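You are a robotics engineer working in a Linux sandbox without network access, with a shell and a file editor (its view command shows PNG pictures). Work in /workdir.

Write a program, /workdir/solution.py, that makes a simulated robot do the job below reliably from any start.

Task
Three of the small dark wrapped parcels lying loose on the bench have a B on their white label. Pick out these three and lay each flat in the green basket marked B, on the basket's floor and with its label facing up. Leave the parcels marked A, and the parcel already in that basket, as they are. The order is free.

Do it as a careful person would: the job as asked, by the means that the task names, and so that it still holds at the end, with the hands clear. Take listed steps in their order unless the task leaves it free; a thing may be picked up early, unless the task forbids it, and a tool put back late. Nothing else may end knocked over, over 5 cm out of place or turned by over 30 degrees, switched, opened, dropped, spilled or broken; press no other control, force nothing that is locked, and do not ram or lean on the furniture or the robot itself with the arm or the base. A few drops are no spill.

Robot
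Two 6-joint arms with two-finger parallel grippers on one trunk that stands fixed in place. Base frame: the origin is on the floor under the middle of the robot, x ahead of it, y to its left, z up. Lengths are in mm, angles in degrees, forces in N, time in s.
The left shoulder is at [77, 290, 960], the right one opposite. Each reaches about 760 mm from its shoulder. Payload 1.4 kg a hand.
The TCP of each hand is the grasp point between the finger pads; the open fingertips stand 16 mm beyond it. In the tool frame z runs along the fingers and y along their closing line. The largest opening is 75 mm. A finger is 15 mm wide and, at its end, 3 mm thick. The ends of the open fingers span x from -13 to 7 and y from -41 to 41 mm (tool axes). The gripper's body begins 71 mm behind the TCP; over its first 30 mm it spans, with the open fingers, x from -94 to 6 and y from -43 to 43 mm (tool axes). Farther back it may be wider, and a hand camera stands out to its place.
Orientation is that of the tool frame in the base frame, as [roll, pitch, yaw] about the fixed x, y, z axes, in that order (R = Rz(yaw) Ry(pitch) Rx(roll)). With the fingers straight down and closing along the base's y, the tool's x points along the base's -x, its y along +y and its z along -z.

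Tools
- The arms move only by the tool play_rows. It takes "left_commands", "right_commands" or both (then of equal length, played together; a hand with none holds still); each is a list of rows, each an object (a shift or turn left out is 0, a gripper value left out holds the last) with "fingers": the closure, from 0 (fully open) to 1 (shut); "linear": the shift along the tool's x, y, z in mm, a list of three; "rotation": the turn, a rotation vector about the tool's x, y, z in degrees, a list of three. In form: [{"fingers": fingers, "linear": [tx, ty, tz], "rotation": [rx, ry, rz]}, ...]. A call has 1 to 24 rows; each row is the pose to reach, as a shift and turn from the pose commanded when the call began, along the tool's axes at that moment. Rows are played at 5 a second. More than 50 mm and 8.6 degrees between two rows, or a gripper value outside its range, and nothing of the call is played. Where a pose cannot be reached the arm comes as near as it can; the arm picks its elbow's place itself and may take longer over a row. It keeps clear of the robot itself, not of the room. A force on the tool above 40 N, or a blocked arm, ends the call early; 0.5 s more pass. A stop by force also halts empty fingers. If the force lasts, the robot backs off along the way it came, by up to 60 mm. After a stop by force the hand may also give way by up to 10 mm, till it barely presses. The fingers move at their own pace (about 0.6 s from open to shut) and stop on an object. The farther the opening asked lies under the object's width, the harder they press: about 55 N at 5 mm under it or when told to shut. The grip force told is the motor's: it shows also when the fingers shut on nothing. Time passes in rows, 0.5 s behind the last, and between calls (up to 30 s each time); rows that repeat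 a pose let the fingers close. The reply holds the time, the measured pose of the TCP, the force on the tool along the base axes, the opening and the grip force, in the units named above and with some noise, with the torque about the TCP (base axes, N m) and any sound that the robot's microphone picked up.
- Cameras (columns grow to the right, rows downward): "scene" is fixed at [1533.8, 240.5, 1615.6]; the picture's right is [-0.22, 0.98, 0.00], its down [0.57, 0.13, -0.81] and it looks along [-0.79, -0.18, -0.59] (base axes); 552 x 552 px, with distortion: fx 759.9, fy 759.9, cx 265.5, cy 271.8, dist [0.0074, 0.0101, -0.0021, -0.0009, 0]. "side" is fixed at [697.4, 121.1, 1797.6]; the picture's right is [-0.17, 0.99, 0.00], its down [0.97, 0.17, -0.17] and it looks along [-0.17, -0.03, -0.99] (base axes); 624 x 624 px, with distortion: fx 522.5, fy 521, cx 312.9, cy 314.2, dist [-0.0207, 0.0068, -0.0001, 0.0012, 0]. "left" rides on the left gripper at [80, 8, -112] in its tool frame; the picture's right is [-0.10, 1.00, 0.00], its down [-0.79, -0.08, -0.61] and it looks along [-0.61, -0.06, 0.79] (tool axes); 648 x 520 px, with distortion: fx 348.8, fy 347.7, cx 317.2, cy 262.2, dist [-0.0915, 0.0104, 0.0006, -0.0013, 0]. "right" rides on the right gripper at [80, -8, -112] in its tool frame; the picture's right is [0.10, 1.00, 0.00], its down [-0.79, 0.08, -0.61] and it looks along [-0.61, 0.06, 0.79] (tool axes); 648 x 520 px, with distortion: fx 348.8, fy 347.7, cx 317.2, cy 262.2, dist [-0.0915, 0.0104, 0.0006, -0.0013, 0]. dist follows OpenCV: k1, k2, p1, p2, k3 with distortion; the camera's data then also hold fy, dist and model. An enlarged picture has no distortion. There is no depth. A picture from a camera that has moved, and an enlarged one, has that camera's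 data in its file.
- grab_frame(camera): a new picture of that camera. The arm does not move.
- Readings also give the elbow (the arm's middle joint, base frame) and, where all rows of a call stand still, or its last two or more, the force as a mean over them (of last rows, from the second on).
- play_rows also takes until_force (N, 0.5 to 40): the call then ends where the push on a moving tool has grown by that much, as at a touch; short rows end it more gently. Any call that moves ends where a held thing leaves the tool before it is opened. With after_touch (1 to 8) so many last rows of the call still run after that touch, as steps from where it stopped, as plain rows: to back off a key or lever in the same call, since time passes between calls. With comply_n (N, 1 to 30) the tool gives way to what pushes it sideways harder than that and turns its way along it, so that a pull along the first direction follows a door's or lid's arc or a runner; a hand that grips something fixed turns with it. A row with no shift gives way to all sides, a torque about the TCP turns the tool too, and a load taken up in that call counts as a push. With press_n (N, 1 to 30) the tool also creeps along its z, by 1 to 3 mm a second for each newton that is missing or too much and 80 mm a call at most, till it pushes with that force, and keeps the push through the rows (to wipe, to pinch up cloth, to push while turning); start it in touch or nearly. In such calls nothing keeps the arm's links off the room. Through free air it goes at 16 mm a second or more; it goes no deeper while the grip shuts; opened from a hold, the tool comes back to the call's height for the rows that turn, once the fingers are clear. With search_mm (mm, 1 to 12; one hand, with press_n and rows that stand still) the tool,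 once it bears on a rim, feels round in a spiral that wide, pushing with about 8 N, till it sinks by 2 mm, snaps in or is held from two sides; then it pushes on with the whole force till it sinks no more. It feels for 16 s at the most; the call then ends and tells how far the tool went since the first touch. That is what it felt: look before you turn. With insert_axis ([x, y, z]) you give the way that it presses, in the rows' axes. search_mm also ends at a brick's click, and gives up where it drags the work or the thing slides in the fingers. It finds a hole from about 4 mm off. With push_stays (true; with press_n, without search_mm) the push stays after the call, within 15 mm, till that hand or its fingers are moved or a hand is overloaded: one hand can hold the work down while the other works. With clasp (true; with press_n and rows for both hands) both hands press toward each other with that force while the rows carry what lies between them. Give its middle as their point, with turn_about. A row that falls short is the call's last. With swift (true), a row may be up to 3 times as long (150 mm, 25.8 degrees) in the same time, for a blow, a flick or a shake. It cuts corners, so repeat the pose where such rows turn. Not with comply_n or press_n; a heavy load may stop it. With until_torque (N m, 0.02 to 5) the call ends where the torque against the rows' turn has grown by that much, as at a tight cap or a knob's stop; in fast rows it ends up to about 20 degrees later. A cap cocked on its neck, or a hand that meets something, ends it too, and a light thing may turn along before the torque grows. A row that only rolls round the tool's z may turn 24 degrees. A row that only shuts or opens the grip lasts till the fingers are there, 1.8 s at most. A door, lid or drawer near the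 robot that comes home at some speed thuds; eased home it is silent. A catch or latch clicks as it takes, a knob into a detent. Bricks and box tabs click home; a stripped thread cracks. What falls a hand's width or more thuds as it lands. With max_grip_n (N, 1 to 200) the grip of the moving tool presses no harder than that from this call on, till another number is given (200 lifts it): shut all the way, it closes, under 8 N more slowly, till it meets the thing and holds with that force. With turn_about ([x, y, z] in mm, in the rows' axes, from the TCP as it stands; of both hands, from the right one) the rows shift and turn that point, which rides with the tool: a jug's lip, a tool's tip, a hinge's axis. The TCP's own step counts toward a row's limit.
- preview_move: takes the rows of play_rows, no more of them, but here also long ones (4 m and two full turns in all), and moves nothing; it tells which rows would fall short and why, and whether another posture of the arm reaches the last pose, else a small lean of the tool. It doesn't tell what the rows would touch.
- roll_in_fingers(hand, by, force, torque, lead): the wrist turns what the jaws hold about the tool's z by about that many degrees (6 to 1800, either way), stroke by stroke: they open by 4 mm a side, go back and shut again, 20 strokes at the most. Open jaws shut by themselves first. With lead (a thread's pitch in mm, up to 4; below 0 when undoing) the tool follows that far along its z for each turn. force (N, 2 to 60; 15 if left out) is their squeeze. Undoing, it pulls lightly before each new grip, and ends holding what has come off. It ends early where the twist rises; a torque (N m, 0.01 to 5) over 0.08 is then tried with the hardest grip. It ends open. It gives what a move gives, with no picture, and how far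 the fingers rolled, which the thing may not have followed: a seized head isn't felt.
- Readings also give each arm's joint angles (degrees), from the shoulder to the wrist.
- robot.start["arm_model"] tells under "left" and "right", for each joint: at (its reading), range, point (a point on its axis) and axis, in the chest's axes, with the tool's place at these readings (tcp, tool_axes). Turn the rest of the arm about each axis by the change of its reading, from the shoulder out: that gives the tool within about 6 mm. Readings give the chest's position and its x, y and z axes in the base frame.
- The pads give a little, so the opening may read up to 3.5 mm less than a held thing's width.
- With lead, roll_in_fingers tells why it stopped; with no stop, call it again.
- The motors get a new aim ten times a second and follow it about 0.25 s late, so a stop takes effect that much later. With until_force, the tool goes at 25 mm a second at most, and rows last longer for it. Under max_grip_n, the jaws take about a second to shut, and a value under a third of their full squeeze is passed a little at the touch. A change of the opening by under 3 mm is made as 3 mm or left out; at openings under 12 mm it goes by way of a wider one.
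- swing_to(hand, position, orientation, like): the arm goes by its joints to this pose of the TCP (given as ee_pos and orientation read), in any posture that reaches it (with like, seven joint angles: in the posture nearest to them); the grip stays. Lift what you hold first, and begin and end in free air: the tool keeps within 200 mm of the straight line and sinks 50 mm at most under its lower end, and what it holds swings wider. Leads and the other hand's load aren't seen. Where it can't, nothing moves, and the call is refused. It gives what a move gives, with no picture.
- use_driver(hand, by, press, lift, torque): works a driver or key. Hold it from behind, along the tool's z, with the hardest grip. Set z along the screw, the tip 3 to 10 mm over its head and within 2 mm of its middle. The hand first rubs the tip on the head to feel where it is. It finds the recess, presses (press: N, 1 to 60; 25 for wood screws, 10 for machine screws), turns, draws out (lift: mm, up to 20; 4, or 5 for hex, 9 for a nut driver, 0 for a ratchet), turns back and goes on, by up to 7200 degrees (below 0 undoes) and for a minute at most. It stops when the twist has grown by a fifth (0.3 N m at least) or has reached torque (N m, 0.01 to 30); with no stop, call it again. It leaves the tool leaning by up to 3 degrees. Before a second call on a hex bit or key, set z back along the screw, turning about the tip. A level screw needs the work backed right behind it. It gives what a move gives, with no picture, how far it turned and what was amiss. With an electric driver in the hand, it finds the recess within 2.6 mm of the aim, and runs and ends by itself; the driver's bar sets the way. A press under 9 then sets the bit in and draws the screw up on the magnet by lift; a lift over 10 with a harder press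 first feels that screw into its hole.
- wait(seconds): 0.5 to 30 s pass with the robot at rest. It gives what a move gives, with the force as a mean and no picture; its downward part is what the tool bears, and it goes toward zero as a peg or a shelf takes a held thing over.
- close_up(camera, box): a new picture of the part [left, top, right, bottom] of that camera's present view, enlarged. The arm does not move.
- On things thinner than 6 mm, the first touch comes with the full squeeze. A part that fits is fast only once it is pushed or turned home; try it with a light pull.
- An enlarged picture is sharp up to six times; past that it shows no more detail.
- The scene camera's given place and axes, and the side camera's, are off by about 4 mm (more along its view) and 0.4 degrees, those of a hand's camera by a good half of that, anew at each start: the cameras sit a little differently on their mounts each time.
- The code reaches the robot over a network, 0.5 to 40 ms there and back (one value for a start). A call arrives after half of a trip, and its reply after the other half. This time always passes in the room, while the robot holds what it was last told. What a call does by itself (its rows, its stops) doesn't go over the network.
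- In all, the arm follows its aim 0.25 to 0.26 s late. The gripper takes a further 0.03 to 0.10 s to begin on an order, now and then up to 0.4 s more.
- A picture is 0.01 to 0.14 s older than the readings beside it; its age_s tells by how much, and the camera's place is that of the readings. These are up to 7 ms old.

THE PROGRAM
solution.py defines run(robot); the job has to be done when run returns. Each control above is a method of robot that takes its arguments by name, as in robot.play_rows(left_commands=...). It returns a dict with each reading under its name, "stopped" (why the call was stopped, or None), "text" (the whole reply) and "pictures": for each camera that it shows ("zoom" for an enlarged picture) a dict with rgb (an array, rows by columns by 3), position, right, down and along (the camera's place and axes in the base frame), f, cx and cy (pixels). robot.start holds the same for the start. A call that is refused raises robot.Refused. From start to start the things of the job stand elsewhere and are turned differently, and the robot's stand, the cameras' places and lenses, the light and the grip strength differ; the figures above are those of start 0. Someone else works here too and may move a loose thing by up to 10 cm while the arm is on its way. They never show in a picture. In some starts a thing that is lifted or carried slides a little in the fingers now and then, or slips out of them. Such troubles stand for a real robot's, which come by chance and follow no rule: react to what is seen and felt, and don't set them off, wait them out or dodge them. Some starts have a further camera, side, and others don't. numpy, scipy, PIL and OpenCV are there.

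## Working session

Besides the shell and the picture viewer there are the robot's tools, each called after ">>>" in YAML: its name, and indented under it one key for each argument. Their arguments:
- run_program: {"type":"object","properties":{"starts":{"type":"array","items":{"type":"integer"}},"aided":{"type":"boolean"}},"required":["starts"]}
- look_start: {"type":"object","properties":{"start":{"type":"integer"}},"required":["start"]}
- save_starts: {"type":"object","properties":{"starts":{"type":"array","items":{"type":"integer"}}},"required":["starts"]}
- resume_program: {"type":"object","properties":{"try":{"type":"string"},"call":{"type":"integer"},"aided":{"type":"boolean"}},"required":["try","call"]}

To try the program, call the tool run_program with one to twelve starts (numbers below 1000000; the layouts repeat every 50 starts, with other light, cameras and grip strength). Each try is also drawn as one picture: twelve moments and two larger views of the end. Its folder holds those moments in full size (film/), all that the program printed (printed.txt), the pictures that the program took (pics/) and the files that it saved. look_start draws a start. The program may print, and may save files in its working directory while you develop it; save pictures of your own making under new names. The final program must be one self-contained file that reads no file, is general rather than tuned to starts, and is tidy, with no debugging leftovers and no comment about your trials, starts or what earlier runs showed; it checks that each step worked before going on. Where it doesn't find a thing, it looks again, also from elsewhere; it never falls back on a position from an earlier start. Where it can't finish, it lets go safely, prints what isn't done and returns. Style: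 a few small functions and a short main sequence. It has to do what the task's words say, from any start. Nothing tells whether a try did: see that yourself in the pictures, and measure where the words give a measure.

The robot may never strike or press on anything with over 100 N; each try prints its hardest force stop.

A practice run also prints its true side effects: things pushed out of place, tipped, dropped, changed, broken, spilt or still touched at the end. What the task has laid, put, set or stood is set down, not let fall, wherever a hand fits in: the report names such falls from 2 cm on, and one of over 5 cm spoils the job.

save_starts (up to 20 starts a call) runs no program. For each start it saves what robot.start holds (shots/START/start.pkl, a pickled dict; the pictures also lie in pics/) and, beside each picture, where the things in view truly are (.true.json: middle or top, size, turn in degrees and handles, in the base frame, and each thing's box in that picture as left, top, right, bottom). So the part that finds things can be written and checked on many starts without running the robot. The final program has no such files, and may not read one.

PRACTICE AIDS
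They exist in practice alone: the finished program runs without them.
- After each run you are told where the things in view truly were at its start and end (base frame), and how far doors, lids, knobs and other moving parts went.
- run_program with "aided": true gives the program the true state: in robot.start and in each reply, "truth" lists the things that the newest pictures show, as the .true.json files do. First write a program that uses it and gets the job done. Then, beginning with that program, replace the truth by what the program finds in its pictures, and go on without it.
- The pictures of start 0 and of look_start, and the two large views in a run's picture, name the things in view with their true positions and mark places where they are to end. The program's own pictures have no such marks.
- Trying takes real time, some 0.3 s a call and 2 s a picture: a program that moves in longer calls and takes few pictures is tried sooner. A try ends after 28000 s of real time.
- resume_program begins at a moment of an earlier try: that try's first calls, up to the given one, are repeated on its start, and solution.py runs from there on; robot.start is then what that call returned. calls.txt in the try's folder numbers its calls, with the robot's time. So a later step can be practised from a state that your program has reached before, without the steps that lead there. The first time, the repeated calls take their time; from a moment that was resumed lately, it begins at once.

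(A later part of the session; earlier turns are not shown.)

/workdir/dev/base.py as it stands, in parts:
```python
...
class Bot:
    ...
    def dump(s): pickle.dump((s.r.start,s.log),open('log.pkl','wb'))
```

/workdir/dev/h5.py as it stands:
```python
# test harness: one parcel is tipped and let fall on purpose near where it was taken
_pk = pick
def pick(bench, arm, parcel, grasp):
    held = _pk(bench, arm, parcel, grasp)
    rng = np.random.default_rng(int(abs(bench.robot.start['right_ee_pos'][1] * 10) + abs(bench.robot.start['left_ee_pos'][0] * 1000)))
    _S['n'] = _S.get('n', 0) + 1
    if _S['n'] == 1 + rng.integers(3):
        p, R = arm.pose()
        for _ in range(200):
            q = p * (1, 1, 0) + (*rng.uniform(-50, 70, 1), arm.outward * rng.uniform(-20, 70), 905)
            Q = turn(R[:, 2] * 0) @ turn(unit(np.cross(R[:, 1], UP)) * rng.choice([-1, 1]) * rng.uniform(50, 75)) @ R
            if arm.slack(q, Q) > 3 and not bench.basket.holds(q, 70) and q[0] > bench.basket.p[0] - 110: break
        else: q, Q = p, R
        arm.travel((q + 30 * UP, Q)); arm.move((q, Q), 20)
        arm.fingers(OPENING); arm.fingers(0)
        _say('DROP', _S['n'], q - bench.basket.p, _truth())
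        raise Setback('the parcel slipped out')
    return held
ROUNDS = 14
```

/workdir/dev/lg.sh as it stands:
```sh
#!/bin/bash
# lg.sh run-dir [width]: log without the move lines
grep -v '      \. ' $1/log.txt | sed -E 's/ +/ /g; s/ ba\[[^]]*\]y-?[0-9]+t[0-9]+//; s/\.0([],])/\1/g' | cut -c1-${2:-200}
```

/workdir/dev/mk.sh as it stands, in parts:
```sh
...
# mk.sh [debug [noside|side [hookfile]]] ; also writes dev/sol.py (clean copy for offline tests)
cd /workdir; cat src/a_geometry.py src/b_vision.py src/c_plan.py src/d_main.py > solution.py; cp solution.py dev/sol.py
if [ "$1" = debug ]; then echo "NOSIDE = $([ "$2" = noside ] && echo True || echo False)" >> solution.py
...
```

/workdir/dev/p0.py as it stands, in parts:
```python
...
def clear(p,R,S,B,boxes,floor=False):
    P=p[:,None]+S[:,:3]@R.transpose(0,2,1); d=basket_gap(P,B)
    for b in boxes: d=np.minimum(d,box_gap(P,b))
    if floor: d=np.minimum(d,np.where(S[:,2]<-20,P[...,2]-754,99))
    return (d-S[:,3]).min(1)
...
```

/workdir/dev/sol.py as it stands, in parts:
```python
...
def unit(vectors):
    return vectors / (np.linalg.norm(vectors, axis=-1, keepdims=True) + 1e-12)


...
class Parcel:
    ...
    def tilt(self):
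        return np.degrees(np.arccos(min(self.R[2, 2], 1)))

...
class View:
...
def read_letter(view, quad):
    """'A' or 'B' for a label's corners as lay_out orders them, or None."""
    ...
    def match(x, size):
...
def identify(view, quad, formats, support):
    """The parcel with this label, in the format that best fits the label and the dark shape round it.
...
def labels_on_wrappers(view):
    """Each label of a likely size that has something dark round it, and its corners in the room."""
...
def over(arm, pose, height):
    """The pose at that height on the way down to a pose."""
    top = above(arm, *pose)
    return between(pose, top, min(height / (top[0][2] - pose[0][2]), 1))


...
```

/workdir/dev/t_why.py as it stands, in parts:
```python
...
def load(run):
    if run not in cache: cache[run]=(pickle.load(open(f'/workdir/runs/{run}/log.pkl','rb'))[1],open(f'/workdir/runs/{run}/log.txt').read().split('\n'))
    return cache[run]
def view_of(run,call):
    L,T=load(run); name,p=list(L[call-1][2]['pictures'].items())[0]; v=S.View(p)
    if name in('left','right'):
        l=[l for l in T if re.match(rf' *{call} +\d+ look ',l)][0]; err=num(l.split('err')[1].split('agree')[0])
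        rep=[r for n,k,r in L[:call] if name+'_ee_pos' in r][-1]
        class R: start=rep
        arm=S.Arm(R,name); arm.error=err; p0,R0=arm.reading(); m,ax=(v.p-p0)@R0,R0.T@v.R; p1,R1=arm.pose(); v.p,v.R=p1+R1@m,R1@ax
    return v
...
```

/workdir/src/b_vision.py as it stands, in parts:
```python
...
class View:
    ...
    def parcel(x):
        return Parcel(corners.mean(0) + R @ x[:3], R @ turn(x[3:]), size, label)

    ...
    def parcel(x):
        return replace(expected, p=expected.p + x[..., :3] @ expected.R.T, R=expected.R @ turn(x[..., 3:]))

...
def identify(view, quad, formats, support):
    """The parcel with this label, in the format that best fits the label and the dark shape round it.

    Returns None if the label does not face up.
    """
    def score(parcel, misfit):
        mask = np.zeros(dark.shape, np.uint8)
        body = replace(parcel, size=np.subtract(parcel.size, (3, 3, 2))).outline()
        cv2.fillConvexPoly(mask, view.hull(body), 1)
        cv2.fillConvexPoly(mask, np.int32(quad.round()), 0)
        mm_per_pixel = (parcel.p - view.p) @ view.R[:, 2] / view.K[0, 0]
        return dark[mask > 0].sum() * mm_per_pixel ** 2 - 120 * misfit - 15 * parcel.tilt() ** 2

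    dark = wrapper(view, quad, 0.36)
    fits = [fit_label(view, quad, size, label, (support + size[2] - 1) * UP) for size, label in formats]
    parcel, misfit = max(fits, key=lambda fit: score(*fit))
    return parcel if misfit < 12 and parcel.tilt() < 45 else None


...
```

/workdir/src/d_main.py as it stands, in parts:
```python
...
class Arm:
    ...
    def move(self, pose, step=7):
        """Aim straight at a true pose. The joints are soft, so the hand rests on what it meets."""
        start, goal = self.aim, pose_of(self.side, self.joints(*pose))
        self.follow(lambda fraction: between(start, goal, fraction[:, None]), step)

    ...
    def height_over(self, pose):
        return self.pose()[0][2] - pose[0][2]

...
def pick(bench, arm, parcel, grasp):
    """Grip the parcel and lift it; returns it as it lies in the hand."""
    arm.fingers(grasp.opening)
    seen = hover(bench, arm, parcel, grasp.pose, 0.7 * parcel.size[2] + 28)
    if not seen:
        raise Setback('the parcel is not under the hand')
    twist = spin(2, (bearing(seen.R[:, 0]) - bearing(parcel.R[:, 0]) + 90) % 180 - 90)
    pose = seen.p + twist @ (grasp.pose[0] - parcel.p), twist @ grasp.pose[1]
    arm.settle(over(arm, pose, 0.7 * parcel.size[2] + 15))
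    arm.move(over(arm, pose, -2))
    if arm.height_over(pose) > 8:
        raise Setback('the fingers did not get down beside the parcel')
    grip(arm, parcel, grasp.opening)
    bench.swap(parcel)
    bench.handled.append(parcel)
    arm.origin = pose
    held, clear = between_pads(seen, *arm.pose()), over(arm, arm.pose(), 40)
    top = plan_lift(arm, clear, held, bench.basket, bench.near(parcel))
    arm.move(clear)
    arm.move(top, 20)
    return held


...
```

```bash
cd /workdir/dev && cat > t_side.py <<'E'
# labels read as B that identify accepts: top fit against a fit as an upright label, with the true tilt
import sys,pickle,re,glob,os; sys.path.insert(0,'/workdir')
import numpy as np,cv2,sol as S,t_why as W
N={'8 by 4 by 2 cm boxed parcel':0,'9 by 6 by 3 cm bundled parcel':1,'11 by 5 by 4 cm bundled parcel':2}
fl=S.fit_label
def fit_label(*a):
    r=fl(*a); r[0].misfit=r[1]; return r
S.fit_label=fit_label; out=[]
runs=[os.path.basename(r) for r in sorted(glob.glob('../runs/01[236]*')+glob.glob('../runs/02[012]*'))][int(sys.argv[1])::2]
for run in runs:
    W.cache.clear(); L,T=W.load(run)
    if not any(re.search(r'\]y-?\d+t(8|9)\d',l) for l in T) and run<'020': continue
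    for c in sorted({int(l.split()[0]) for l in T if re.match(r' *\d+ +\d+ note <',l)}):
        v=W.view_of(run,c); tr=[t for t in L[c-1][2].get('truth',[]) if t['name'] in N]
        for q,co in S.labels_on_wrappers(v):
            if S.read_letter(v,q)!='B' or not tr: continue
            t=min(tr,key=lambda t:np.linalg.norm(co.mean(0)[:2]-t['centre'][:2]))
            if np.linalg.norm(co.mean(0)[:2]-t['centre'][:2])>55: continue
            f=S.identify(v,q,S.LOOSE_FORMATS,750)
            if not f: out.append((t['tilt'],99,0,0,0,v.p[2]<1300,run,c)); continue
            n=S.unit((v.p-f.p)*(1,1,0))
            ups=[fl(v,q,s,l,f.p,n,30,40) for s,l in S.LOOSE_FORMATS]; u,m=min(ups,key=lambda x:x[1])
            out.append((t['tilt'],f.misfit,f.tilt(),m,u.tilt(),v.p[2]<1300,run,c))
pickle.dump(out,open(f'side_{sys.argv[1]}.pkl','wb'))
E
export OMP_NUM_THREADS=1; (timeout 570 python t_side.py 0 &) ; timeout 570 python t_side.py 1; sleep 45; python - <<'E'
import pickle,numpy as np
np.set_printoptions(suppress=True,precision=1,linewidth=200)
O=pickle.load(open('side_0.pkl','rb'))+pickle.load(open('side_1.pkl','rb')); A=np.array([o[:6] for o in O],float)
s=(A[:,0]>60); print('side',s.sum(),'rejected already',(A[s,1]==99).sum()); 
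for o in [o for o in O if o[0]>60 and o[1]<99][:30]: print(np.array(o[:6]),o[6:])
f=A[(A[:,0]<45)]; print('flat',len(f),'rejected',(f[:,1]==99).sum()); f=f[f[:,1]<99]; print(np.percentile(f[:,1],(50,90,95,99)))
for mg in (0,1,2,3): print(mg,((f[:,3]<f[:,1]-mg)&(f[:,4]>60)).sum())
print(f[(f[:,3]<f[:,1]-1)&(f[:,4]>60)][:20])
E
```

```text
side 16 rejected already 0
[90.   8.  38.3  2.5 90.2  0. ] ('013_start16', 36)
[90.   9.4  5.1  0.9 91.2  1. ] ('022_start167', 73)
[90.   8.2  1.3  0.2 90.8  1. ] ('022_start167', 75)
[90.  10.2  5.5  0.2 90.1  1. ] ('022_start167', 77)
[90.  10.3  5.3  0.6 90.5  1. ] ('022_start167', 86)
[90.   9.6  4.8  0.2 90.1  1. ] ('022_start167', 95)
[90.   9.5  4.7  0.6 89.8  1. ] ('022_start167', 105)
[90.   9.9  5.3  0.4 90.3  1. ] ('022_start167', 115)
[90.   9.8  4.8  0.3 89.9  1. ] ('022_start167', 124)
[90.  10.   4.6  0.6 90.1  1. ] ('022_start167', 133)
[90.   9.9  4.1  0.3 89.4  1. ] ('022_start167', 142)
[90.   9.8  4.   0.5 89.8  1. ] ('022_start167', 151)
[90.   9.6  5.4  0.7 90.3  1. ] ('022_start167', 160)
[90.   9.9  5.3  0.2 90.1  1. ] ('022_start167', 169)
[90.   9.8  4.8  0.2 90.   1. ] ('022_start167', 179)
[90.   9.8  4.5  0.3 90.   1. ] ('022_start167', 188)
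flat 962 rejected 0
[1.5 2.8 3.2 6. ]
0 58
1 32
2 10
3 3
[[  0.    1.9   2.4   0.8 103.6   0. ]
 [  0.    2.5   2.5   0.9 103.8   0. ]
 [  0.    9.    7.8   1.7  75.2   1. ]
 [  0.    7.7   6.7   1.   74.6   1. ]
 [  0.    2.3   2.1   0.5  84.5   0. ]
 [  0.    2.5   2.7   0.4  83.6   0. ]
 [  0.    2.6   2.7   0.4  83.6   0. ]
 [  0.    2.    2.    0.9  94.3   0. ]
 [  0.    2.5   1.9   0.9  80.7   0. ]
 [  0.    2.3   3.5   1.2  69.9   0. ]
 [  0.    9.9   5.1   6.9 117.    1. ]
 [  0.    2.2   2.7   0.3  92.8   0. ]
 [  0.    2.1   3.    0.9  68.8   0. ]
 [  0.    3.1   0.8   1.9  87.4   0. ]
 [  0.    3.1   0.7   1.8  87.3   0. ]
 [  0.    2.5   1.    0.8 109.    0. ]
 [  0.    2.2   1.    0.8 109.2   0. ]
 [  0.    7.    6.1   4.3  79.6   1. ]
 [  0.    6.7   7.9   5.5 112.3   1. ]
 [  0.    6.9   5.7   4.3  80.2   1. ]]
```

```bash
cd /workdir && sed -n '/^  20 /,/^  26 .*pick/p;/^  35 /,/^  41 /p;/^ 233 /,/^ 238 .*pick/p;/^ 247 /,/^ 251 /p' runs/022_start160/log.txt | cut -c1-150
```

```text
  20    32      . r 6 [46.3 12.5 70.2]  [621.7, -325.9, 830.8] F [-12.6, 2.1, -0.9] w 75.1 0.1  
  21    33      . r 1 [-0.4  2.6  1.3]  [619.9, -324.0, 827.7] F [-15.7, 2.4, 0.6] w 75.1 0.1  
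  22    33 look right d[ 0.  -5.2 -9.3] err[-0.8  0.1  0.5 -0.5 -2.   2.6 -2.5 -3.7 -1.4] agree (137, 175) 
  22    33 locate <loose 109 [ 618.1 -317.2  788.5] y53 t1> 
  23    34      . r 1 [1.5 4.8 8.1]  [617.6, -321.5, 815.1] F [2.7, -0.7, 1.5] w 75.1 0.0  
  24    36      . r 2 [-5.4  0.5 -4.4]  [617.6, -318.9, 814.6] F [-8.4, 0.9, -1.0] w 75.1 0.1  
  25    36      . r 2 [-3.7 -1.  -5.8]  [617.0, -319.1, 818.1] F [2.6, -1.2, -1.2] w 75.1 0.1  
  26    38      . r 7 [22.9  3.4 40.3]  [621.5, -319.4, 789.8] F [-12.1, 2.3, 1.2] w 75.1 0.1  
  26    38 !! pick the fingers did not get down beside the parcel 8 [489.0, 180.0, 762.0]y160t0 ba[640.0, -70.0, 800.0]y-90t0 9 [750.0, 173.0, 767.0]y
  35    55      . r 1 [-0.6  0.7  1.8]  [605.7, -320.2, 835.7] F [-6.5, 0.6, -0.6] w 75.1 0.0  
  36    55 look right d[-0.4  0.6 -0.8] err[-0.6  0.3  0.2 -0.5 -2.2  2.7 -3.1 -3.5 -0.9] agree (69, 99) 
  36    55 locate <loose 109 [ 619.4 -315.2  785.4] y53 t1> 
  37    56      . r 1 [ 3.9  1.8 13.6]  [606.4, -321.5, 820.3] F [0.9, 1.0, 1.2] w 75.1 0.0  
  38    56      . r 1 [-0.5 -1.2 -2.5]  [607.8, -321.7, 821.2] F [-7.8, 0.0, -0.1] w 75.1 0.1  
  39    57      . r 1 [ 0.2  0.2 -2. ]  [605.3, -322.0, 814.1] F [6.2, 0.1, 0.4] w 75.1 0.0  
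  40    59      . r 7 [ 7.6  2.9 46.4]  [614.7, -326.8, 779.6] F [-10.4, -1.0, 1.2] w 75.1 0.0  
  41    62      . r 3 1.0  [614.8, -326.9, 779.9] F [-7.9, -0.5, 0.6] w 51.3 19.6  
 233   412      . l 1 [ 0.8 -1.9  0.8]  [609.9, 213.0, 809.5] F [11.5, -2.0, 0.0] w 70.0 0.1  
 234   412 look left d[ 0.1  3.2 -1.2] err[ 0.7 -1.1  0.5  1.6  1.  -1.9  4.4  5.3 -7.6] agree (60, 83) 
 234   412 locate <loose 78 [611.4 213.6 770.9] y112 t0> 
 235   413      . l 1 [ 2.8 -4.6 10.1]  [603.7, 212.7, 792.5] F [3.0, 0.4, -0.2] w 70.0 0.0  
 236   414      . l 2 [-7.1  5.  -6.9]  [606.6, 212.0, 797.9] F [-3.4, 1.1, -1.3] w 70.0 0.1  
 237   414      . l 1 [-3.5  1.9 -3.1]  [608.3, 210.7, 800.2] F [-5.5, 0.6, -1.3] w 70.0 0.2  
 238   416      . l 5 [14.6 -2.6 30.1]  [616.2, 210.3, 781.5] F [-12.0, 0.9, 0.9] w 70.0 0.1  
 238   416 !! pick the fingers did not get down beside the parcel 8 [606.0, 215.0, 762.0]y-68t0 ba[640.0, -70.0, 800.0]y-90t0 9 [750.0, 173.0, 767.0]y
 247   432 look left d[ 1.1  2.9 -1.8] err[ 0.8 -1.1  0.4  1.6  1.3 -1.7  4.6  6.2 -9. ] agree (89, 110) 
 247   432 locate <loose 78 [612.6 215.5 770.3] y112 t1> 
 248   433      . l 1 [ 3.6 -3.  10.4]  [608.3, 211.4, 803.7] F [-10.0, 0.2, -0.2] w 70.0 0.1  
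 249   434      . l 5 [14.4 -2.5 30.2]  [610.6, 211.7, 772.5] F [-10.1, 1.0, 1.0] w 70.0 0.1  
 250   437      . l 3 1.0  [611.6, 211.9, 771.6] F [1.0, 0.0, 2.6] w 43.0 21.2  
 250   437 plan_lift [-12.1  -5.  110.5] x -46 
 251   439      . l 7 [-18.5   2.8 -38.5]  [604.6, 212.4, 793.5] F [-0.2, 0.2, -2.2] w 43.0 21.7  
```

```bash
cd /workdir && python - <<'E'
def sub(p,old,new):
    s=open(p).read(); assert s.count(old)==1,(p,old,s.count(old)); open(p,'w').write(s.replace(old,new))
b,d='src/b_vision.py','src/d_main.py'
sub(b,"""    return parcel if misfit < 12 and parcel.tilt() < 45 else None
""","""    facing = unit((view.p - parcel.p) * (1, 1, 0))
    upright = [fit_label(view, quad, size, label, parcel.p, facing, 30, 40) for size, label in formats]
    on_its_side = any(other.tilt() > 60 and less < misfit - 4 for other, less in upright)
    return parcel if misfit < 12 and parcel.tilt() < 45 and not on_its_side else None
""")
sub(d,"""    arm.move(over(arm, pose, -2))
    if arm.height_over(pose) > 8:
""","""    for beyond in (2, 10):      # the joints may stick short of their aim
        if arm.height_over(pose) > 5:
            arm.move(over(arm, pose, -beyond))
    if arm.height_over(pose) > 8:
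""")
E
dev/mk.sh debug side dev/h5.py; awk 'length>110' src/*.py
```

```text
1254 dev/sol.py
```

>>> run_program:
  starts: [167,169,170,171,172,173,174,175,176,177]
  aided: true

```text
start 167: the program ran to its end; ended at 222 s after 143 calls; force stops 0; side effects: none; picture: runs/023_start167/film.png
truly, at the start (base frame, mm): 8 by 4 by 2 cm boxed parcel middle [421.0, 226.0, 762.0], turned -37.0 degrees; basket middle [590.0, 30.0, 800.0], turned -90.0 degrees; 9 by 6 by 3 cm bundled parcel middle [545.0, 219.0, 767.0], turned 160.0 degrees; 11 by 5 by 4 cm bundled parcel middle [530.0, -331.0, 771.0], turned -62.0 degrees; 13 by 7 by 5 cm bundled parcel middle [675.0, 66.0, 778.0], turned -90.0 degrees
truly, at the end (base frame, mm): 8 by 4 by 2 cm boxed parcel middle [513.0, 55.0, 765.0], turned -2.0 degrees; basket middle [590.0, 30.0, 800.0], turned -90.0 degrees; 9 by 6 by 3 cm bundled parcel middle [588.0, 74.0, 770.0], turned 99.0 degrees; 11 by 5 by 4 cm bundled parcel middle [526.0, -24.0, 775.0], turned -2.0 degrees
truly, parts that move: parcel counter add key slides from 0 (shut) to 2 (open) mm: -0 at the start, -0 to -0 on the way, -0 at the end; parcel counter clear key slides from 0 (shut) to 2 (open) mm: -0 at the start, -0 to -0 on the way, -0 at the end
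Trying again: the parcel slipped out.
Trying again: the parcel is not under the hand.
Trying again: a parcel is not where it was.
All parcels marked B lie flat and label up in the basket.

start 169: the program ran to its end; ended at 1203 s after 673 calls; force stops 0; side effects: parcel tipped; parcel was dropped, not set down; 8 by 4 by 2 cm boxed parcel was let fall 12 cm into its place; picture: runs/023_start169/film.png
truly, at the start (base frame, mm): 8 by 4 by 2 cm boxed parcel middle [455.0, 233.0, 762.0], turned -114.0 degrees; basket middle [540.0, -70.0, 800.0], turned -90.0 degrees; 9 by 6 by 3 cm bundled parcel middle [645.0, 111.0, 767.0], turned -1.0 degrees; 11 by 5 by 4 cm bundled parcel middle [511.0, -375.0, 771.0], turned -71.0 degrees; 13 by 7 by 5 cm bundled parcel middle [625.0, -34.0, 778.0], turned -90.0 degrees
truly, at the end (base frame, mm): 8 by 4 by 2 cm boxed parcel middle [547.0, 76.0, 786.0], turned 111.0 degrees; basket middle [540.0, -70.0, 800.0], turned -90.0 degrees; 9 by 6 by 3 cm bundled parcel middle [465.0, -33.0, 770.0], turned -91.0 degrees; 11 by 5 by 4 cm bundled parcel middle [510.0, -110.0, 775.0], turned 2.0 degrees; unsealed soft mailer middle [470.0, 518.0, 765.0], turned -90.0 degrees; 13 by 6 by 4 cm bundled parcel middle [626.0, -491.0, 772.0], turned -62.0 degrees
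truly, parts that move: parcel counter add key slides from 0 (shut) to 2 (open) mm: -0 at the start, -0 to -0 on the way, -0 at the end; parcel counter clear key slides from 0 (shut) to 2 (open) mm: -0 at the start, -0 to -0 on the way, -0 at the end; parcel scale tare button slides from 0 (shut) to 2 (open) mm: -0 at the start, -0 to -0 on the way, -0 at the end; label printer print key slides from 0 (shut) to 2 (open) mm: -0 at the start, -0 to -0 on the way, -0 at the end; label printer power key slides from 0 (shut) to 2 (open) mm: -0 at the start, -0 to -0 on the way, -0 at the end; bag sealer time dial turns from -60 (shut) to 60 (open) degrees: -60 at the start, -60 to -60 on the way, -60 at the end; label printer lid turns from 0 (shut) to 105 (open) degrees: -0 at the start, -0 to -0 on the way, -0 at the end
Trying again: the parcel slipped out.
Trying again: a parcel is not where it was.
Trying again: a parcel is not where it was.
Trying again: a parcel is not where it was.
Trying again: a parcel is not where it was.
Trying again: a parcel is not where it was.
Trying again: a parcel is not where it was.
Trying again: a parcel is not where it was.
Trying again: a parcel is not where it was.
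Not done: 1 of the parcels marked B not seen flat and label up in the basket.

start 170: the program ran to its end; ended at 417 s after 264 calls; force stops 0; side effects: none; picture: runs/023_start170/film.png
truly, at the start (base frame, mm): 8 by 4 by 2 cm boxed parcel middle [366.0, 312.0, 762.0], turned -155.0 degrees; basket middle [540.0, -20.0, 800.0], turned -90.0 degrees; 9 by 6 by 3 cm bundled parcel middle [587.0, 333.0, 767.0], turned 83.0 degrees; 11 by 5 by 4 cm bundled parcel middle [421.0, -238.0, 771.0], turned -85.0 degrees; unsealed soft mailer middle [470.0, 568.0, 765.0], turned -90.0 degrees; 13 by 7 by 5 cm bundled parcel middle [625.0, 16.0, 778.0], turned -90.0 degrees
truly, at the end (base frame, mm): 8 by 4 by 2 cm boxed parcel middle [458.0, -84.0, 765.0], turned 179.0 degrees; basket middle [540.0, -20.0, 800.0], turned -90.0 degrees; 9 by 6 by 3 cm bundled parcel middle [471.0, 12.0, 770.0], turned 2.0 degrees; 11 by 5 by 4 cm bundled parcel middle [537.0, -46.0, 775.0], turned -103.0 degrees; unsealed soft mailer middle [470.0, 568.0, 765.0], turned -90.0 degrees; 13 by 6 by 4 cm bundled parcel middle [626.0, -441.0, 772.0], turned -62.0 degrees
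truly, parts that move: parcel counter add key slides from 0 (shut) to 2 (open) mm: -0 at the start, -0 to -0 on the way, -0 at the end; parcel counter clear key slides from 0 (shut) to 2 (open) mm: -0 at the start, -0 to -0 on the way, -0 at the end; label printer lid turns from 0 (shut) to 105 (open) degrees: -0 at the start, -0 to -0 on the way, -0 at the end; label printer print key slides from 0 (shut) to 2 (open) mm: -0 at the start, -0 to -0 on the way, -0 at the end; label printer power key slides from 0 (shut) to 2 (open) mm: -0 at the start, -0 to -0 on the way, -0 at the end; parcel scale tare button slides from 0 (shut) to 2 (open) mm: -0 at the start, -0 to -0 on the way, -0 at the end; top pedestal drawer slides from 0 (shut) to 455 (open) mm: 0 at the start, 0 to 0 on the way, 0 at the end
Trying again: the parcel slipped out.
All parcels marked B lie flat and label up in the basket.

start 171: the program ran to its end; ended at 189 s after 127 calls; force stops 0; side effects: none; picture: runs/023_start171/film.png
truly, at the start (base frame, mm): 8 by 4 by 2 cm boxed parcel middle [463.0, 206.0, 762.0], turned 96.0 degrees; basket middle [540.0, -20.0, 800.0], turned -90.0 degrees; 9 by 6 by 3 cm bundled parcel middle [586.0, 283.0, 767.0], turned 158.0 degrees; 11 by 5 by 4 cm bundled parcel middle [371.0, -278.0, 771.0], turned 125.0 degrees; unsealed soft mailer middle [470.0, 568.0, 765.0], turned -90.0 degrees; 13 by 7 by 5 cm bundled parcel middle [625.0, 16.0, 778.0], turned -90.0 degrees
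truly, at the end (base frame, mm): 8 by 4 by 2 cm boxed parcel middle [467.0, 19.0, 765.0], turned 83.0 degrees; basket middle [540.0, -20.0, 800.0], turned -90.0 degrees; 9 by 6 by 3 cm bundled parcel middle [465.0, -59.0, 770.0], turned 179.0 degrees; 11 by 5 by 4 cm bundled parcel middle [543.0, -43.0, 775.0], turned -92.0 degrees; unsealed soft mailer middle [470.0, 568.0, 765.0], turned -90.0 degrees; 13 by 6 by 4 cm bundled parcel middle [626.0, -441.0, 772.0], turned -62.0 degrees
truly, parts that move: parcel counter add key slides from 0 (shut) to 2 (open) mm: -0 at the start, -0 to -0 on the way, -0 at the end; parcel counter clear key slides from 0 (shut) to 2 (open) mm: -0 at the start, -0 to -0 on the way, -0 at the end; label printer print key slides from 0 (shut) to 2 (open) mm: -0 at the start, -0 to -0 on the way, -0 at the end; label printer power key slides from 0 (shut) to 2 (open) mm: -0 at the start, -0 to -0 on the way, -0 at the end; label printer lid turns from 0 (shut) to 105 (open) degrees: -0 at the start, -0 to -0 on the way, -0 at the end; parcel scale tare button slides from 0 (shut) to 2 (open) mm: -0 at the start, -0 to -0 on the way, -0 at the end
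Trying again: the parcel slipped out.
All parcels marked B lie flat and label up in the basket.

start 172: the program ran to its end; ended at 1203 s after 695 calls; force stops 0; side effects: parcel counter tipped; inbound parcel tipped; parcel counter was pushed out of place; counter add was pressed out of turn; inbound parcel was dropped, not set down; 9 by 6 by 3 cm bundled parcel was let fall 13 cm into its place; picture: runs/023_start172/film.png
truly, at the start (base frame, mm): 8 by 4 by 2 cm boxed parcel middle [364.0, 210.0, 762.0], turned 141.0 degrees; basket middle [540.0, -20.0, 800.0], turned -90.0 degrees; 9 by 6 by 3 cm bundled parcel middle [623.0, 286.0, 767.0], turned -158.0 degrees; 11 by 5 by 4 cm bundled parcel middle [513.0, -213.0, 771.0], turned -161.0 degrees; 13 by 7 by 5 cm bundled parcel middle [625.0, 16.0, 778.0], turned -90.0 degrees
truly, at the end (base frame, mm): 8 by 4 by 2 cm boxed parcel middle [460.0, 13.0, 765.0], turned -178.0 degrees; basket middle [540.0, -22.0, 800.0], turned -90.0 degrees; 9 by 6 by 3 cm bundled parcel middle [825.0, 80.0, 767.0], turned -176.0 degrees; 11 by 5 by 4 cm bundled parcel middle [463.0, -73.0, 775.0], turned -178.0 degrees; unsealed soft mailer middle [470.0, 568.0, 765.0], turned -90.0 degrees; parcel counter middle [528.0, 319.0, 767.0], turned -155.0 degrees; 13 by 6 by 4 cm bundled parcel middle [626.0, -441.0, 772.0], turned -62.0 degrees
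truly, parts that move: parcel counter add key slides from 0 (shut) to 2 (open) mm: -0 at the start, -0 to 1.5 on the way, 0.2 at the end; parcel counter clear key slides from 0 (shut) to 2 (open) mm: -0 at the start, -0 to -0 on the way, -0 at the end; label printer print key slides from 0 (shut) to 2 (open) mm: -0 at the start, -0 to -0 on the way, -0 at the end; label printer power key slides from 0 (shut) to 2 (open) mm: -0 at the start, -0 to -0 on the way, -0 at the end; label printer lid turns from 0 (shut) to 105 (open) degrees: -0 at the start, -0 to -0 on the way, -0 at the end; parcel scale tare button slides from 0 (shut) to 2 (open) mm: -0 at the start, -0 to -0 on the way, -0 at the end
Trying again: the parcel slipped out.
Trying again: the fingers did not get down beside the parcel.
Trying again: the fingers did not get down beside the parcel.
Trying again: the fingers did not get down beside the parcel.
Trying again: the fingers did not get down beside the parcel.
Trying again: the fingers did not get down beside the parcel.
Trying again: the fingers did not get down beside the parcel.
Not done: 1 of the parcels marked B not seen flat and label up in the basket.

start 173: the program ran to its end; ended at 543 s after 301 calls; force stops 0; side effects: inbound parcel tipped; parcel counter was pushed out of place; counter add was pressed out of turn; inbound parcel was dropped, not set down; 9 by 6 by 3 cm bundled parcel was let fall 11 cm into its place; picture: runs/023_start173/film.png
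truly, at the start (base frame, mm): 8 by 4 by 2 cm boxed parcel middle [489.0, 286.0, 762.0], turned -121.0 degrees; basket middle [640.0, -70.0, 800.0], turned -90.0 degrees; 9 by 6 by 3 cm bundled parcel middle [624.0, 255.0, 767.0], turned -156.0 degrees; 11 by 5 by 4 cm bundled parcel middle [594.0, -319.0, 771.0], turned 102.0 degrees; unsealed soft mailer middle [570.0, 518.0, 765.0], turned -90.0 degrees
truly, at the end (base frame, mm): 8 by 4 by 2 cm boxed parcel middle [573.0, -45.0, 765.0], turned 174.0 degrees; basket middle [640.0, -70.0, 800.0], turned -90.0 degrees; 9 by 6 by 3 cm bundled parcel middle [987.0, 158.0, 767.0], turned -113.0 degrees; 11 by 5 by 4 cm bundled parcel middle [636.0, -114.0, 775.0], turned 89.0 degrees; unsealed soft mailer middle [570.0, 518.0, 765.0], turned -90.0 degrees
truly, parts that move: parcel counter add key slides from 0 (shut) to 2 (open) mm: -0 at the start, -0 to -0 on the way, -0 at the end; parcel counter clear key slides from 0 (shut) to 2 (open) mm: -0 at the start, -0 to -0 on the way, -0 at the end; label printer print key slides from 0 (shut) to 2 (open) mm: -0 at the start, -0 to -0 on the way, -0 at the end; label printer power key slides from 0 (shut) to 2 (open) mm: -0 at the start, -0 to -0 on the way, -0 at the end; label printer lid turns from 0 (shut) to 105 (open) degrees: -0 at the start, -0 to -0 on the way, -0 at the end; top pedestal drawer slides from 0 (shut) to 455 (open) mm: 0 at the start, 0 to 0 on the way, 0 at the end; parcel scale tare button slides from 0 (shut) to 2 (open) mm: -0 at the start, -0 to -0 on the way, -0 at the end; bag sealer arm turns from -22 (shut) to 0 (open) degrees: -22 at the start, -22 to -22 on the way, -22 at the end
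Trying again: the parcel is not under the hand.
Trying again: a parcel is not where it was.
Trying again: the parcel slipped out.
Not done: 1 of the parcels marked B not seen flat and label up in the basket.

start 174: the program ran to its end; ended at 259 s after 180 calls; force stops 0; side effects: none; picture: runs/023_start174/film.png
truly, at the start (base frame, mm): 8 by 4 by 2 cm boxed parcel middle [399.0, 167.0, 762.0], turned -28.0 degrees; basket middle [590.0, -20.0, 800.0], turned -90.0 degrees; 9 by 6 by 3 cm bundled parcel middle [544.0, 265.0, 767.0], turned -65.0 degrees; 11 by 5 by 4 cm bundled parcel middle [448.0, -331.0, 771.0], turned -9.0 degrees; unsealed soft mailer middle [520.0, 568.0, 765.0], turned -90.0 degrees; 13 by 7 by 5 cm bundled parcel middle [675.0, 16.0, 778.0], turned -90.0 degrees
truly, at the end (base frame, mm): 8 by 4 by 2 cm boxed parcel middle [510.0, 33.0, 765.0], turned -83.0 degrees; basket middle [590.0, -20.0, 800.0], turned -90.0 degrees; 9 by 6 by 3 cm bundled parcel middle [506.0, -67.0, 770.0], turned -4.0 degrees; 11 by 5 by 4 cm bundled parcel middle [588.0, -55.0, 775.0], turned 84.0 degrees; unsealed soft mailer middle [519.0, 569.0, 761.0]
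truly, parts that move: parcel counter add key slides from 0 (shut) to 2 (open) mm: -0 at the start, -0 to -0 on the way, -0 at the end; parcel counter clear key slides from 0 (shut) to 2 (open) mm: -0 at the start, -0 to -0 on the way, -0 at the end; label printer print key slides from 0 (shut) to 2 (open) mm: -0 at the start, -0 to -0 on the way, -0 at the end; label printer power key slides from 0 (shut) to 2 (open) mm: -0 at the start, -0 to -0 on the way, -0 at the end; label printer lid turns from 0 (shut) to 105 (open) degrees: -0 at the start, -0 to -0 on the way, -0 at the end; bag sealer arm turns from -22 (shut) to 0 (open) degrees: -22 at the start, -22 to -22 on the way, -22 at the end
Trying again: the parcel slipped out.
Trying again: the parcel slipped out.
Trying again: the parcel slipped out.
All parcels marked B lie flat and label up in the basket.

start 175: the program ran to its end; ended at 330 s after 206 calls; force stops 0; side effects: none; picture: runs/023_start175/film.png
truly, at the start (base frame, mm): 8 by 4 by 2 cm boxed parcel middle [348.0, 246.0, 762.0], turned -49.0 degrees; basket middle [540.0, -70.0, 800.0], turned -90.0 degrees; 9 by 6 by 3 cm bundled parcel middle [616.0, 218.0, 767.0], turned 95.0 degrees; 11 by 5 by 4 cm bundled parcel middle [430.0, -370.0, 771.0], turned 96.0 degrees; 13 by 7 by 5 cm bundled parcel middle [625.0, -34.0, 778.0], turned -90.0 degrees
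truly, at the end (base frame, mm): 8 by 4 by 2 cm boxed parcel middle [466.0, -17.0, 765.0], turned -74.0 degrees; basket middle [540.0, -70.0, 800.0], turned -90.0 degrees; 9 by 6 by 3 cm bundled parcel middle [461.0, -115.0, 770.0], turned 177.0 degrees; 11 by 5 by 4 cm bundled parcel middle [539.0, -102.0, 775.0], turned -94.0 degrees; unsealed soft mailer middle [470.0, 518.0, 765.0], turned -90.0 degrees; 13 by 6 by 4 cm bundled parcel middle [626.0, -491.0, 772.0], turned -62.0 degrees
truly, parts that move: parcel counter add key slides from 0 (shut) to 2 (open) mm: -0 at the start, -0 to -0 on the way, -0 at the end; parcel counter clear key slides from 0 (shut) to 2 (open) mm: -0 at the start, -0 to -0 on the way, -0 at the end; label printer print key slides from 0 (shut) to 2 (open) mm: -0 at the start, -0 to -0 on the way, -0 at the end; label printer power key slides from 0 (shut) to 2 (open) mm: -0 at the start, -0 to -0 on the way, -0 at the end; label printer lid turns from 0 (shut) to 105 (open) degrees: -0 at the start, -0 to -0 on the way, -0 at the end; parcel scale tare button slides from 0 (shut) to 2 (open) mm: -0 at the start, -0 to -0 on the way, -0 at the end; bag sealer time dial turns from -60 (shut) to 60 (open) degrees: -60 at the start, -60 to -60 on the way, -60 at the end
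Trying again: the parcel is not under the hand.
Trying again: a parcel is not where it was.
Trying again: the parcel slipped out.
All parcels marked B lie flat and label up in the basket.

start 176: the program ran to its end; ended at 245 s after 147 calls; force stops 0; side effects: none; picture: runs/023_start176/film.png
truly, at the start (base frame, mm): 8 by 4 by 2 cm boxed parcel middle [446.0, 195.0, 762.0], turned 151.0 degrees; basket middle [540.0, -20.0, 800.0], turned -90.0 degrees; 9 by 6 by 3 cm bundled parcel middle [517.0, 316.0, 767.0], turned -54.0 degrees; 11 by 5 by 4 cm bundled parcel middle [508.0, -214.0, 771.0], turned 24.0 degrees; unsealed soft mailer middle [470.0, 568.0, 765.0], turned -90.0 degrees
truly, at the end (base frame, mm): 8 by 4 by 2 cm boxed parcel middle [453.0, 8.0, 765.0], turned 90.0 degrees; basket middle [540.0, -20.0, 800.0], turned -90.0 degrees; 9 by 6 by 3 cm bundled parcel middle [456.0, -83.0, 770.0], turned -4.0 degrees; 11 by 5 by 4 cm bundled parcel middle [526.0, -2.0, 775.0], turned 110.0 degrees; unsealed soft mailer middle [470.0, 568.0, 765.0], turned -90.0 degrees; 13 by 6 by 4 cm bundled parcel middle [626.0, -441.0, 772.0], turned -62.0 degrees
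truly, parts that move: parcel counter add key slides from 0 (shut) to 2 (open) mm: -0 at the start, -0 to -0 on the way, -0 at the end; parcel counter clear key slides from 0 (shut) to 2 (open) mm: -0 at the start, -0 to -0 on the way, -0 at the end; label printer power key slides from 0 (shut) to 2 (open) mm: -0 at the start, -0 to -0 on the way, -0 at the end; label printer print key slides from 0 (shut) to 2 (open) mm: -0 at the start, -0 to -0 on the way, -0 at the end; label printer lid turns from 0 (shut) to 105 (open) degrees: -0 at the start, -0 to -0 on the way, -0 at the end; top pedestal drawer slides from 0 (shut) to 455 (open) mm: 0 at the start, 0 to 0 on the way, 0 at the end
Trying again: the parcel is not under the hand.
Trying again: a parcel is not where it was.
Trying again: the parcel slipped out.
All parcels marked B lie flat and label up in the basket.

start 177: the program ran to its end; ended at 269 s after 174 calls; force stops 0; side effects: none; picture: runs/023_start177/film.png
truly, at the start (base frame, mm): 8 by 4 by 2 cm boxed parcel middle [362.0, 240.0, 762.0], turned -27.0 degrees; basket middle [540.0, -20.0, 800.0], turned -90.0 degrees; 9 by 6 by 3 cm bundled parcel middle [672.0, 272.0, 767.0], turned -144.0 degrees; 11 by 5 by 4 cm bundled parcel middle [432.0, -377.0, 771.0], turned -134.0 degrees; unsealed soft mailer middle [470.0, 568.0, 765.0], turned -90.0 degrees; 13 by 7 by 5 cm bundled parcel middle [625.0, 16.0, 778.0], turned -90.0 degrees; 10 by 3 by 7 cm boxed parcel middle [666.0, -313.0, 783.0], turned -160.0 degrees
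truly, at the end (base frame, mm): 8 by 4 by 2 cm boxed parcel middle [455.0, -69.0, 765.0], turned -10.0 degrees; basket middle [540.0, -21.0, 800.0], turned -90.0 degrees; 9 by 6 by 3 cm bundled parcel middle [460.0, 15.0, 770.0], turned 179.0 degrees; 11 by 5 by 4 cm bundled parcel middle [535.0, 1.0, 775.0], turned -90.0 degrees; unsealed soft mailer middle [470.0, 568.0, 765.0], turned -90.0 degrees; 13 by 6 by 4 cm bundled parcel middle [626.0, -441.0, 772.0], turned -62.0 degrees
truly, parts that move: parcel counter add key slides from 0 (shut) to 2 (open) mm: -0 at the start, -0 to -0 on the way, -0 at the end; parcel counter clear key slides from 0 (shut) to 2 (open) mm: -0 at the start, -0 to -0 on the way, -0 at the end; label printer print key slides from 0 (shut) to 2 (open) mm: -0 at the start, -0 to -0 on the way, -0 at the end; label printer lid turns from 0 (shut) to 105 (open) degrees: -0 at the start, -0 to -0 on the way, -0 at the end; parcel scale tare button slides from 0 (shut) to 2 (open) mm: -0 at the start, -0 to -0 on the way, -0 at the end; label printer power key slides from 0 (shut) to 2 (open) mm: -0 at the start, -0 to -0 on the way, -0 at the end
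Trying again: the parcel slipped out.
Trying again: a parcel is not where it was.
All parcels marked B lie flat and label up in the basket.
```

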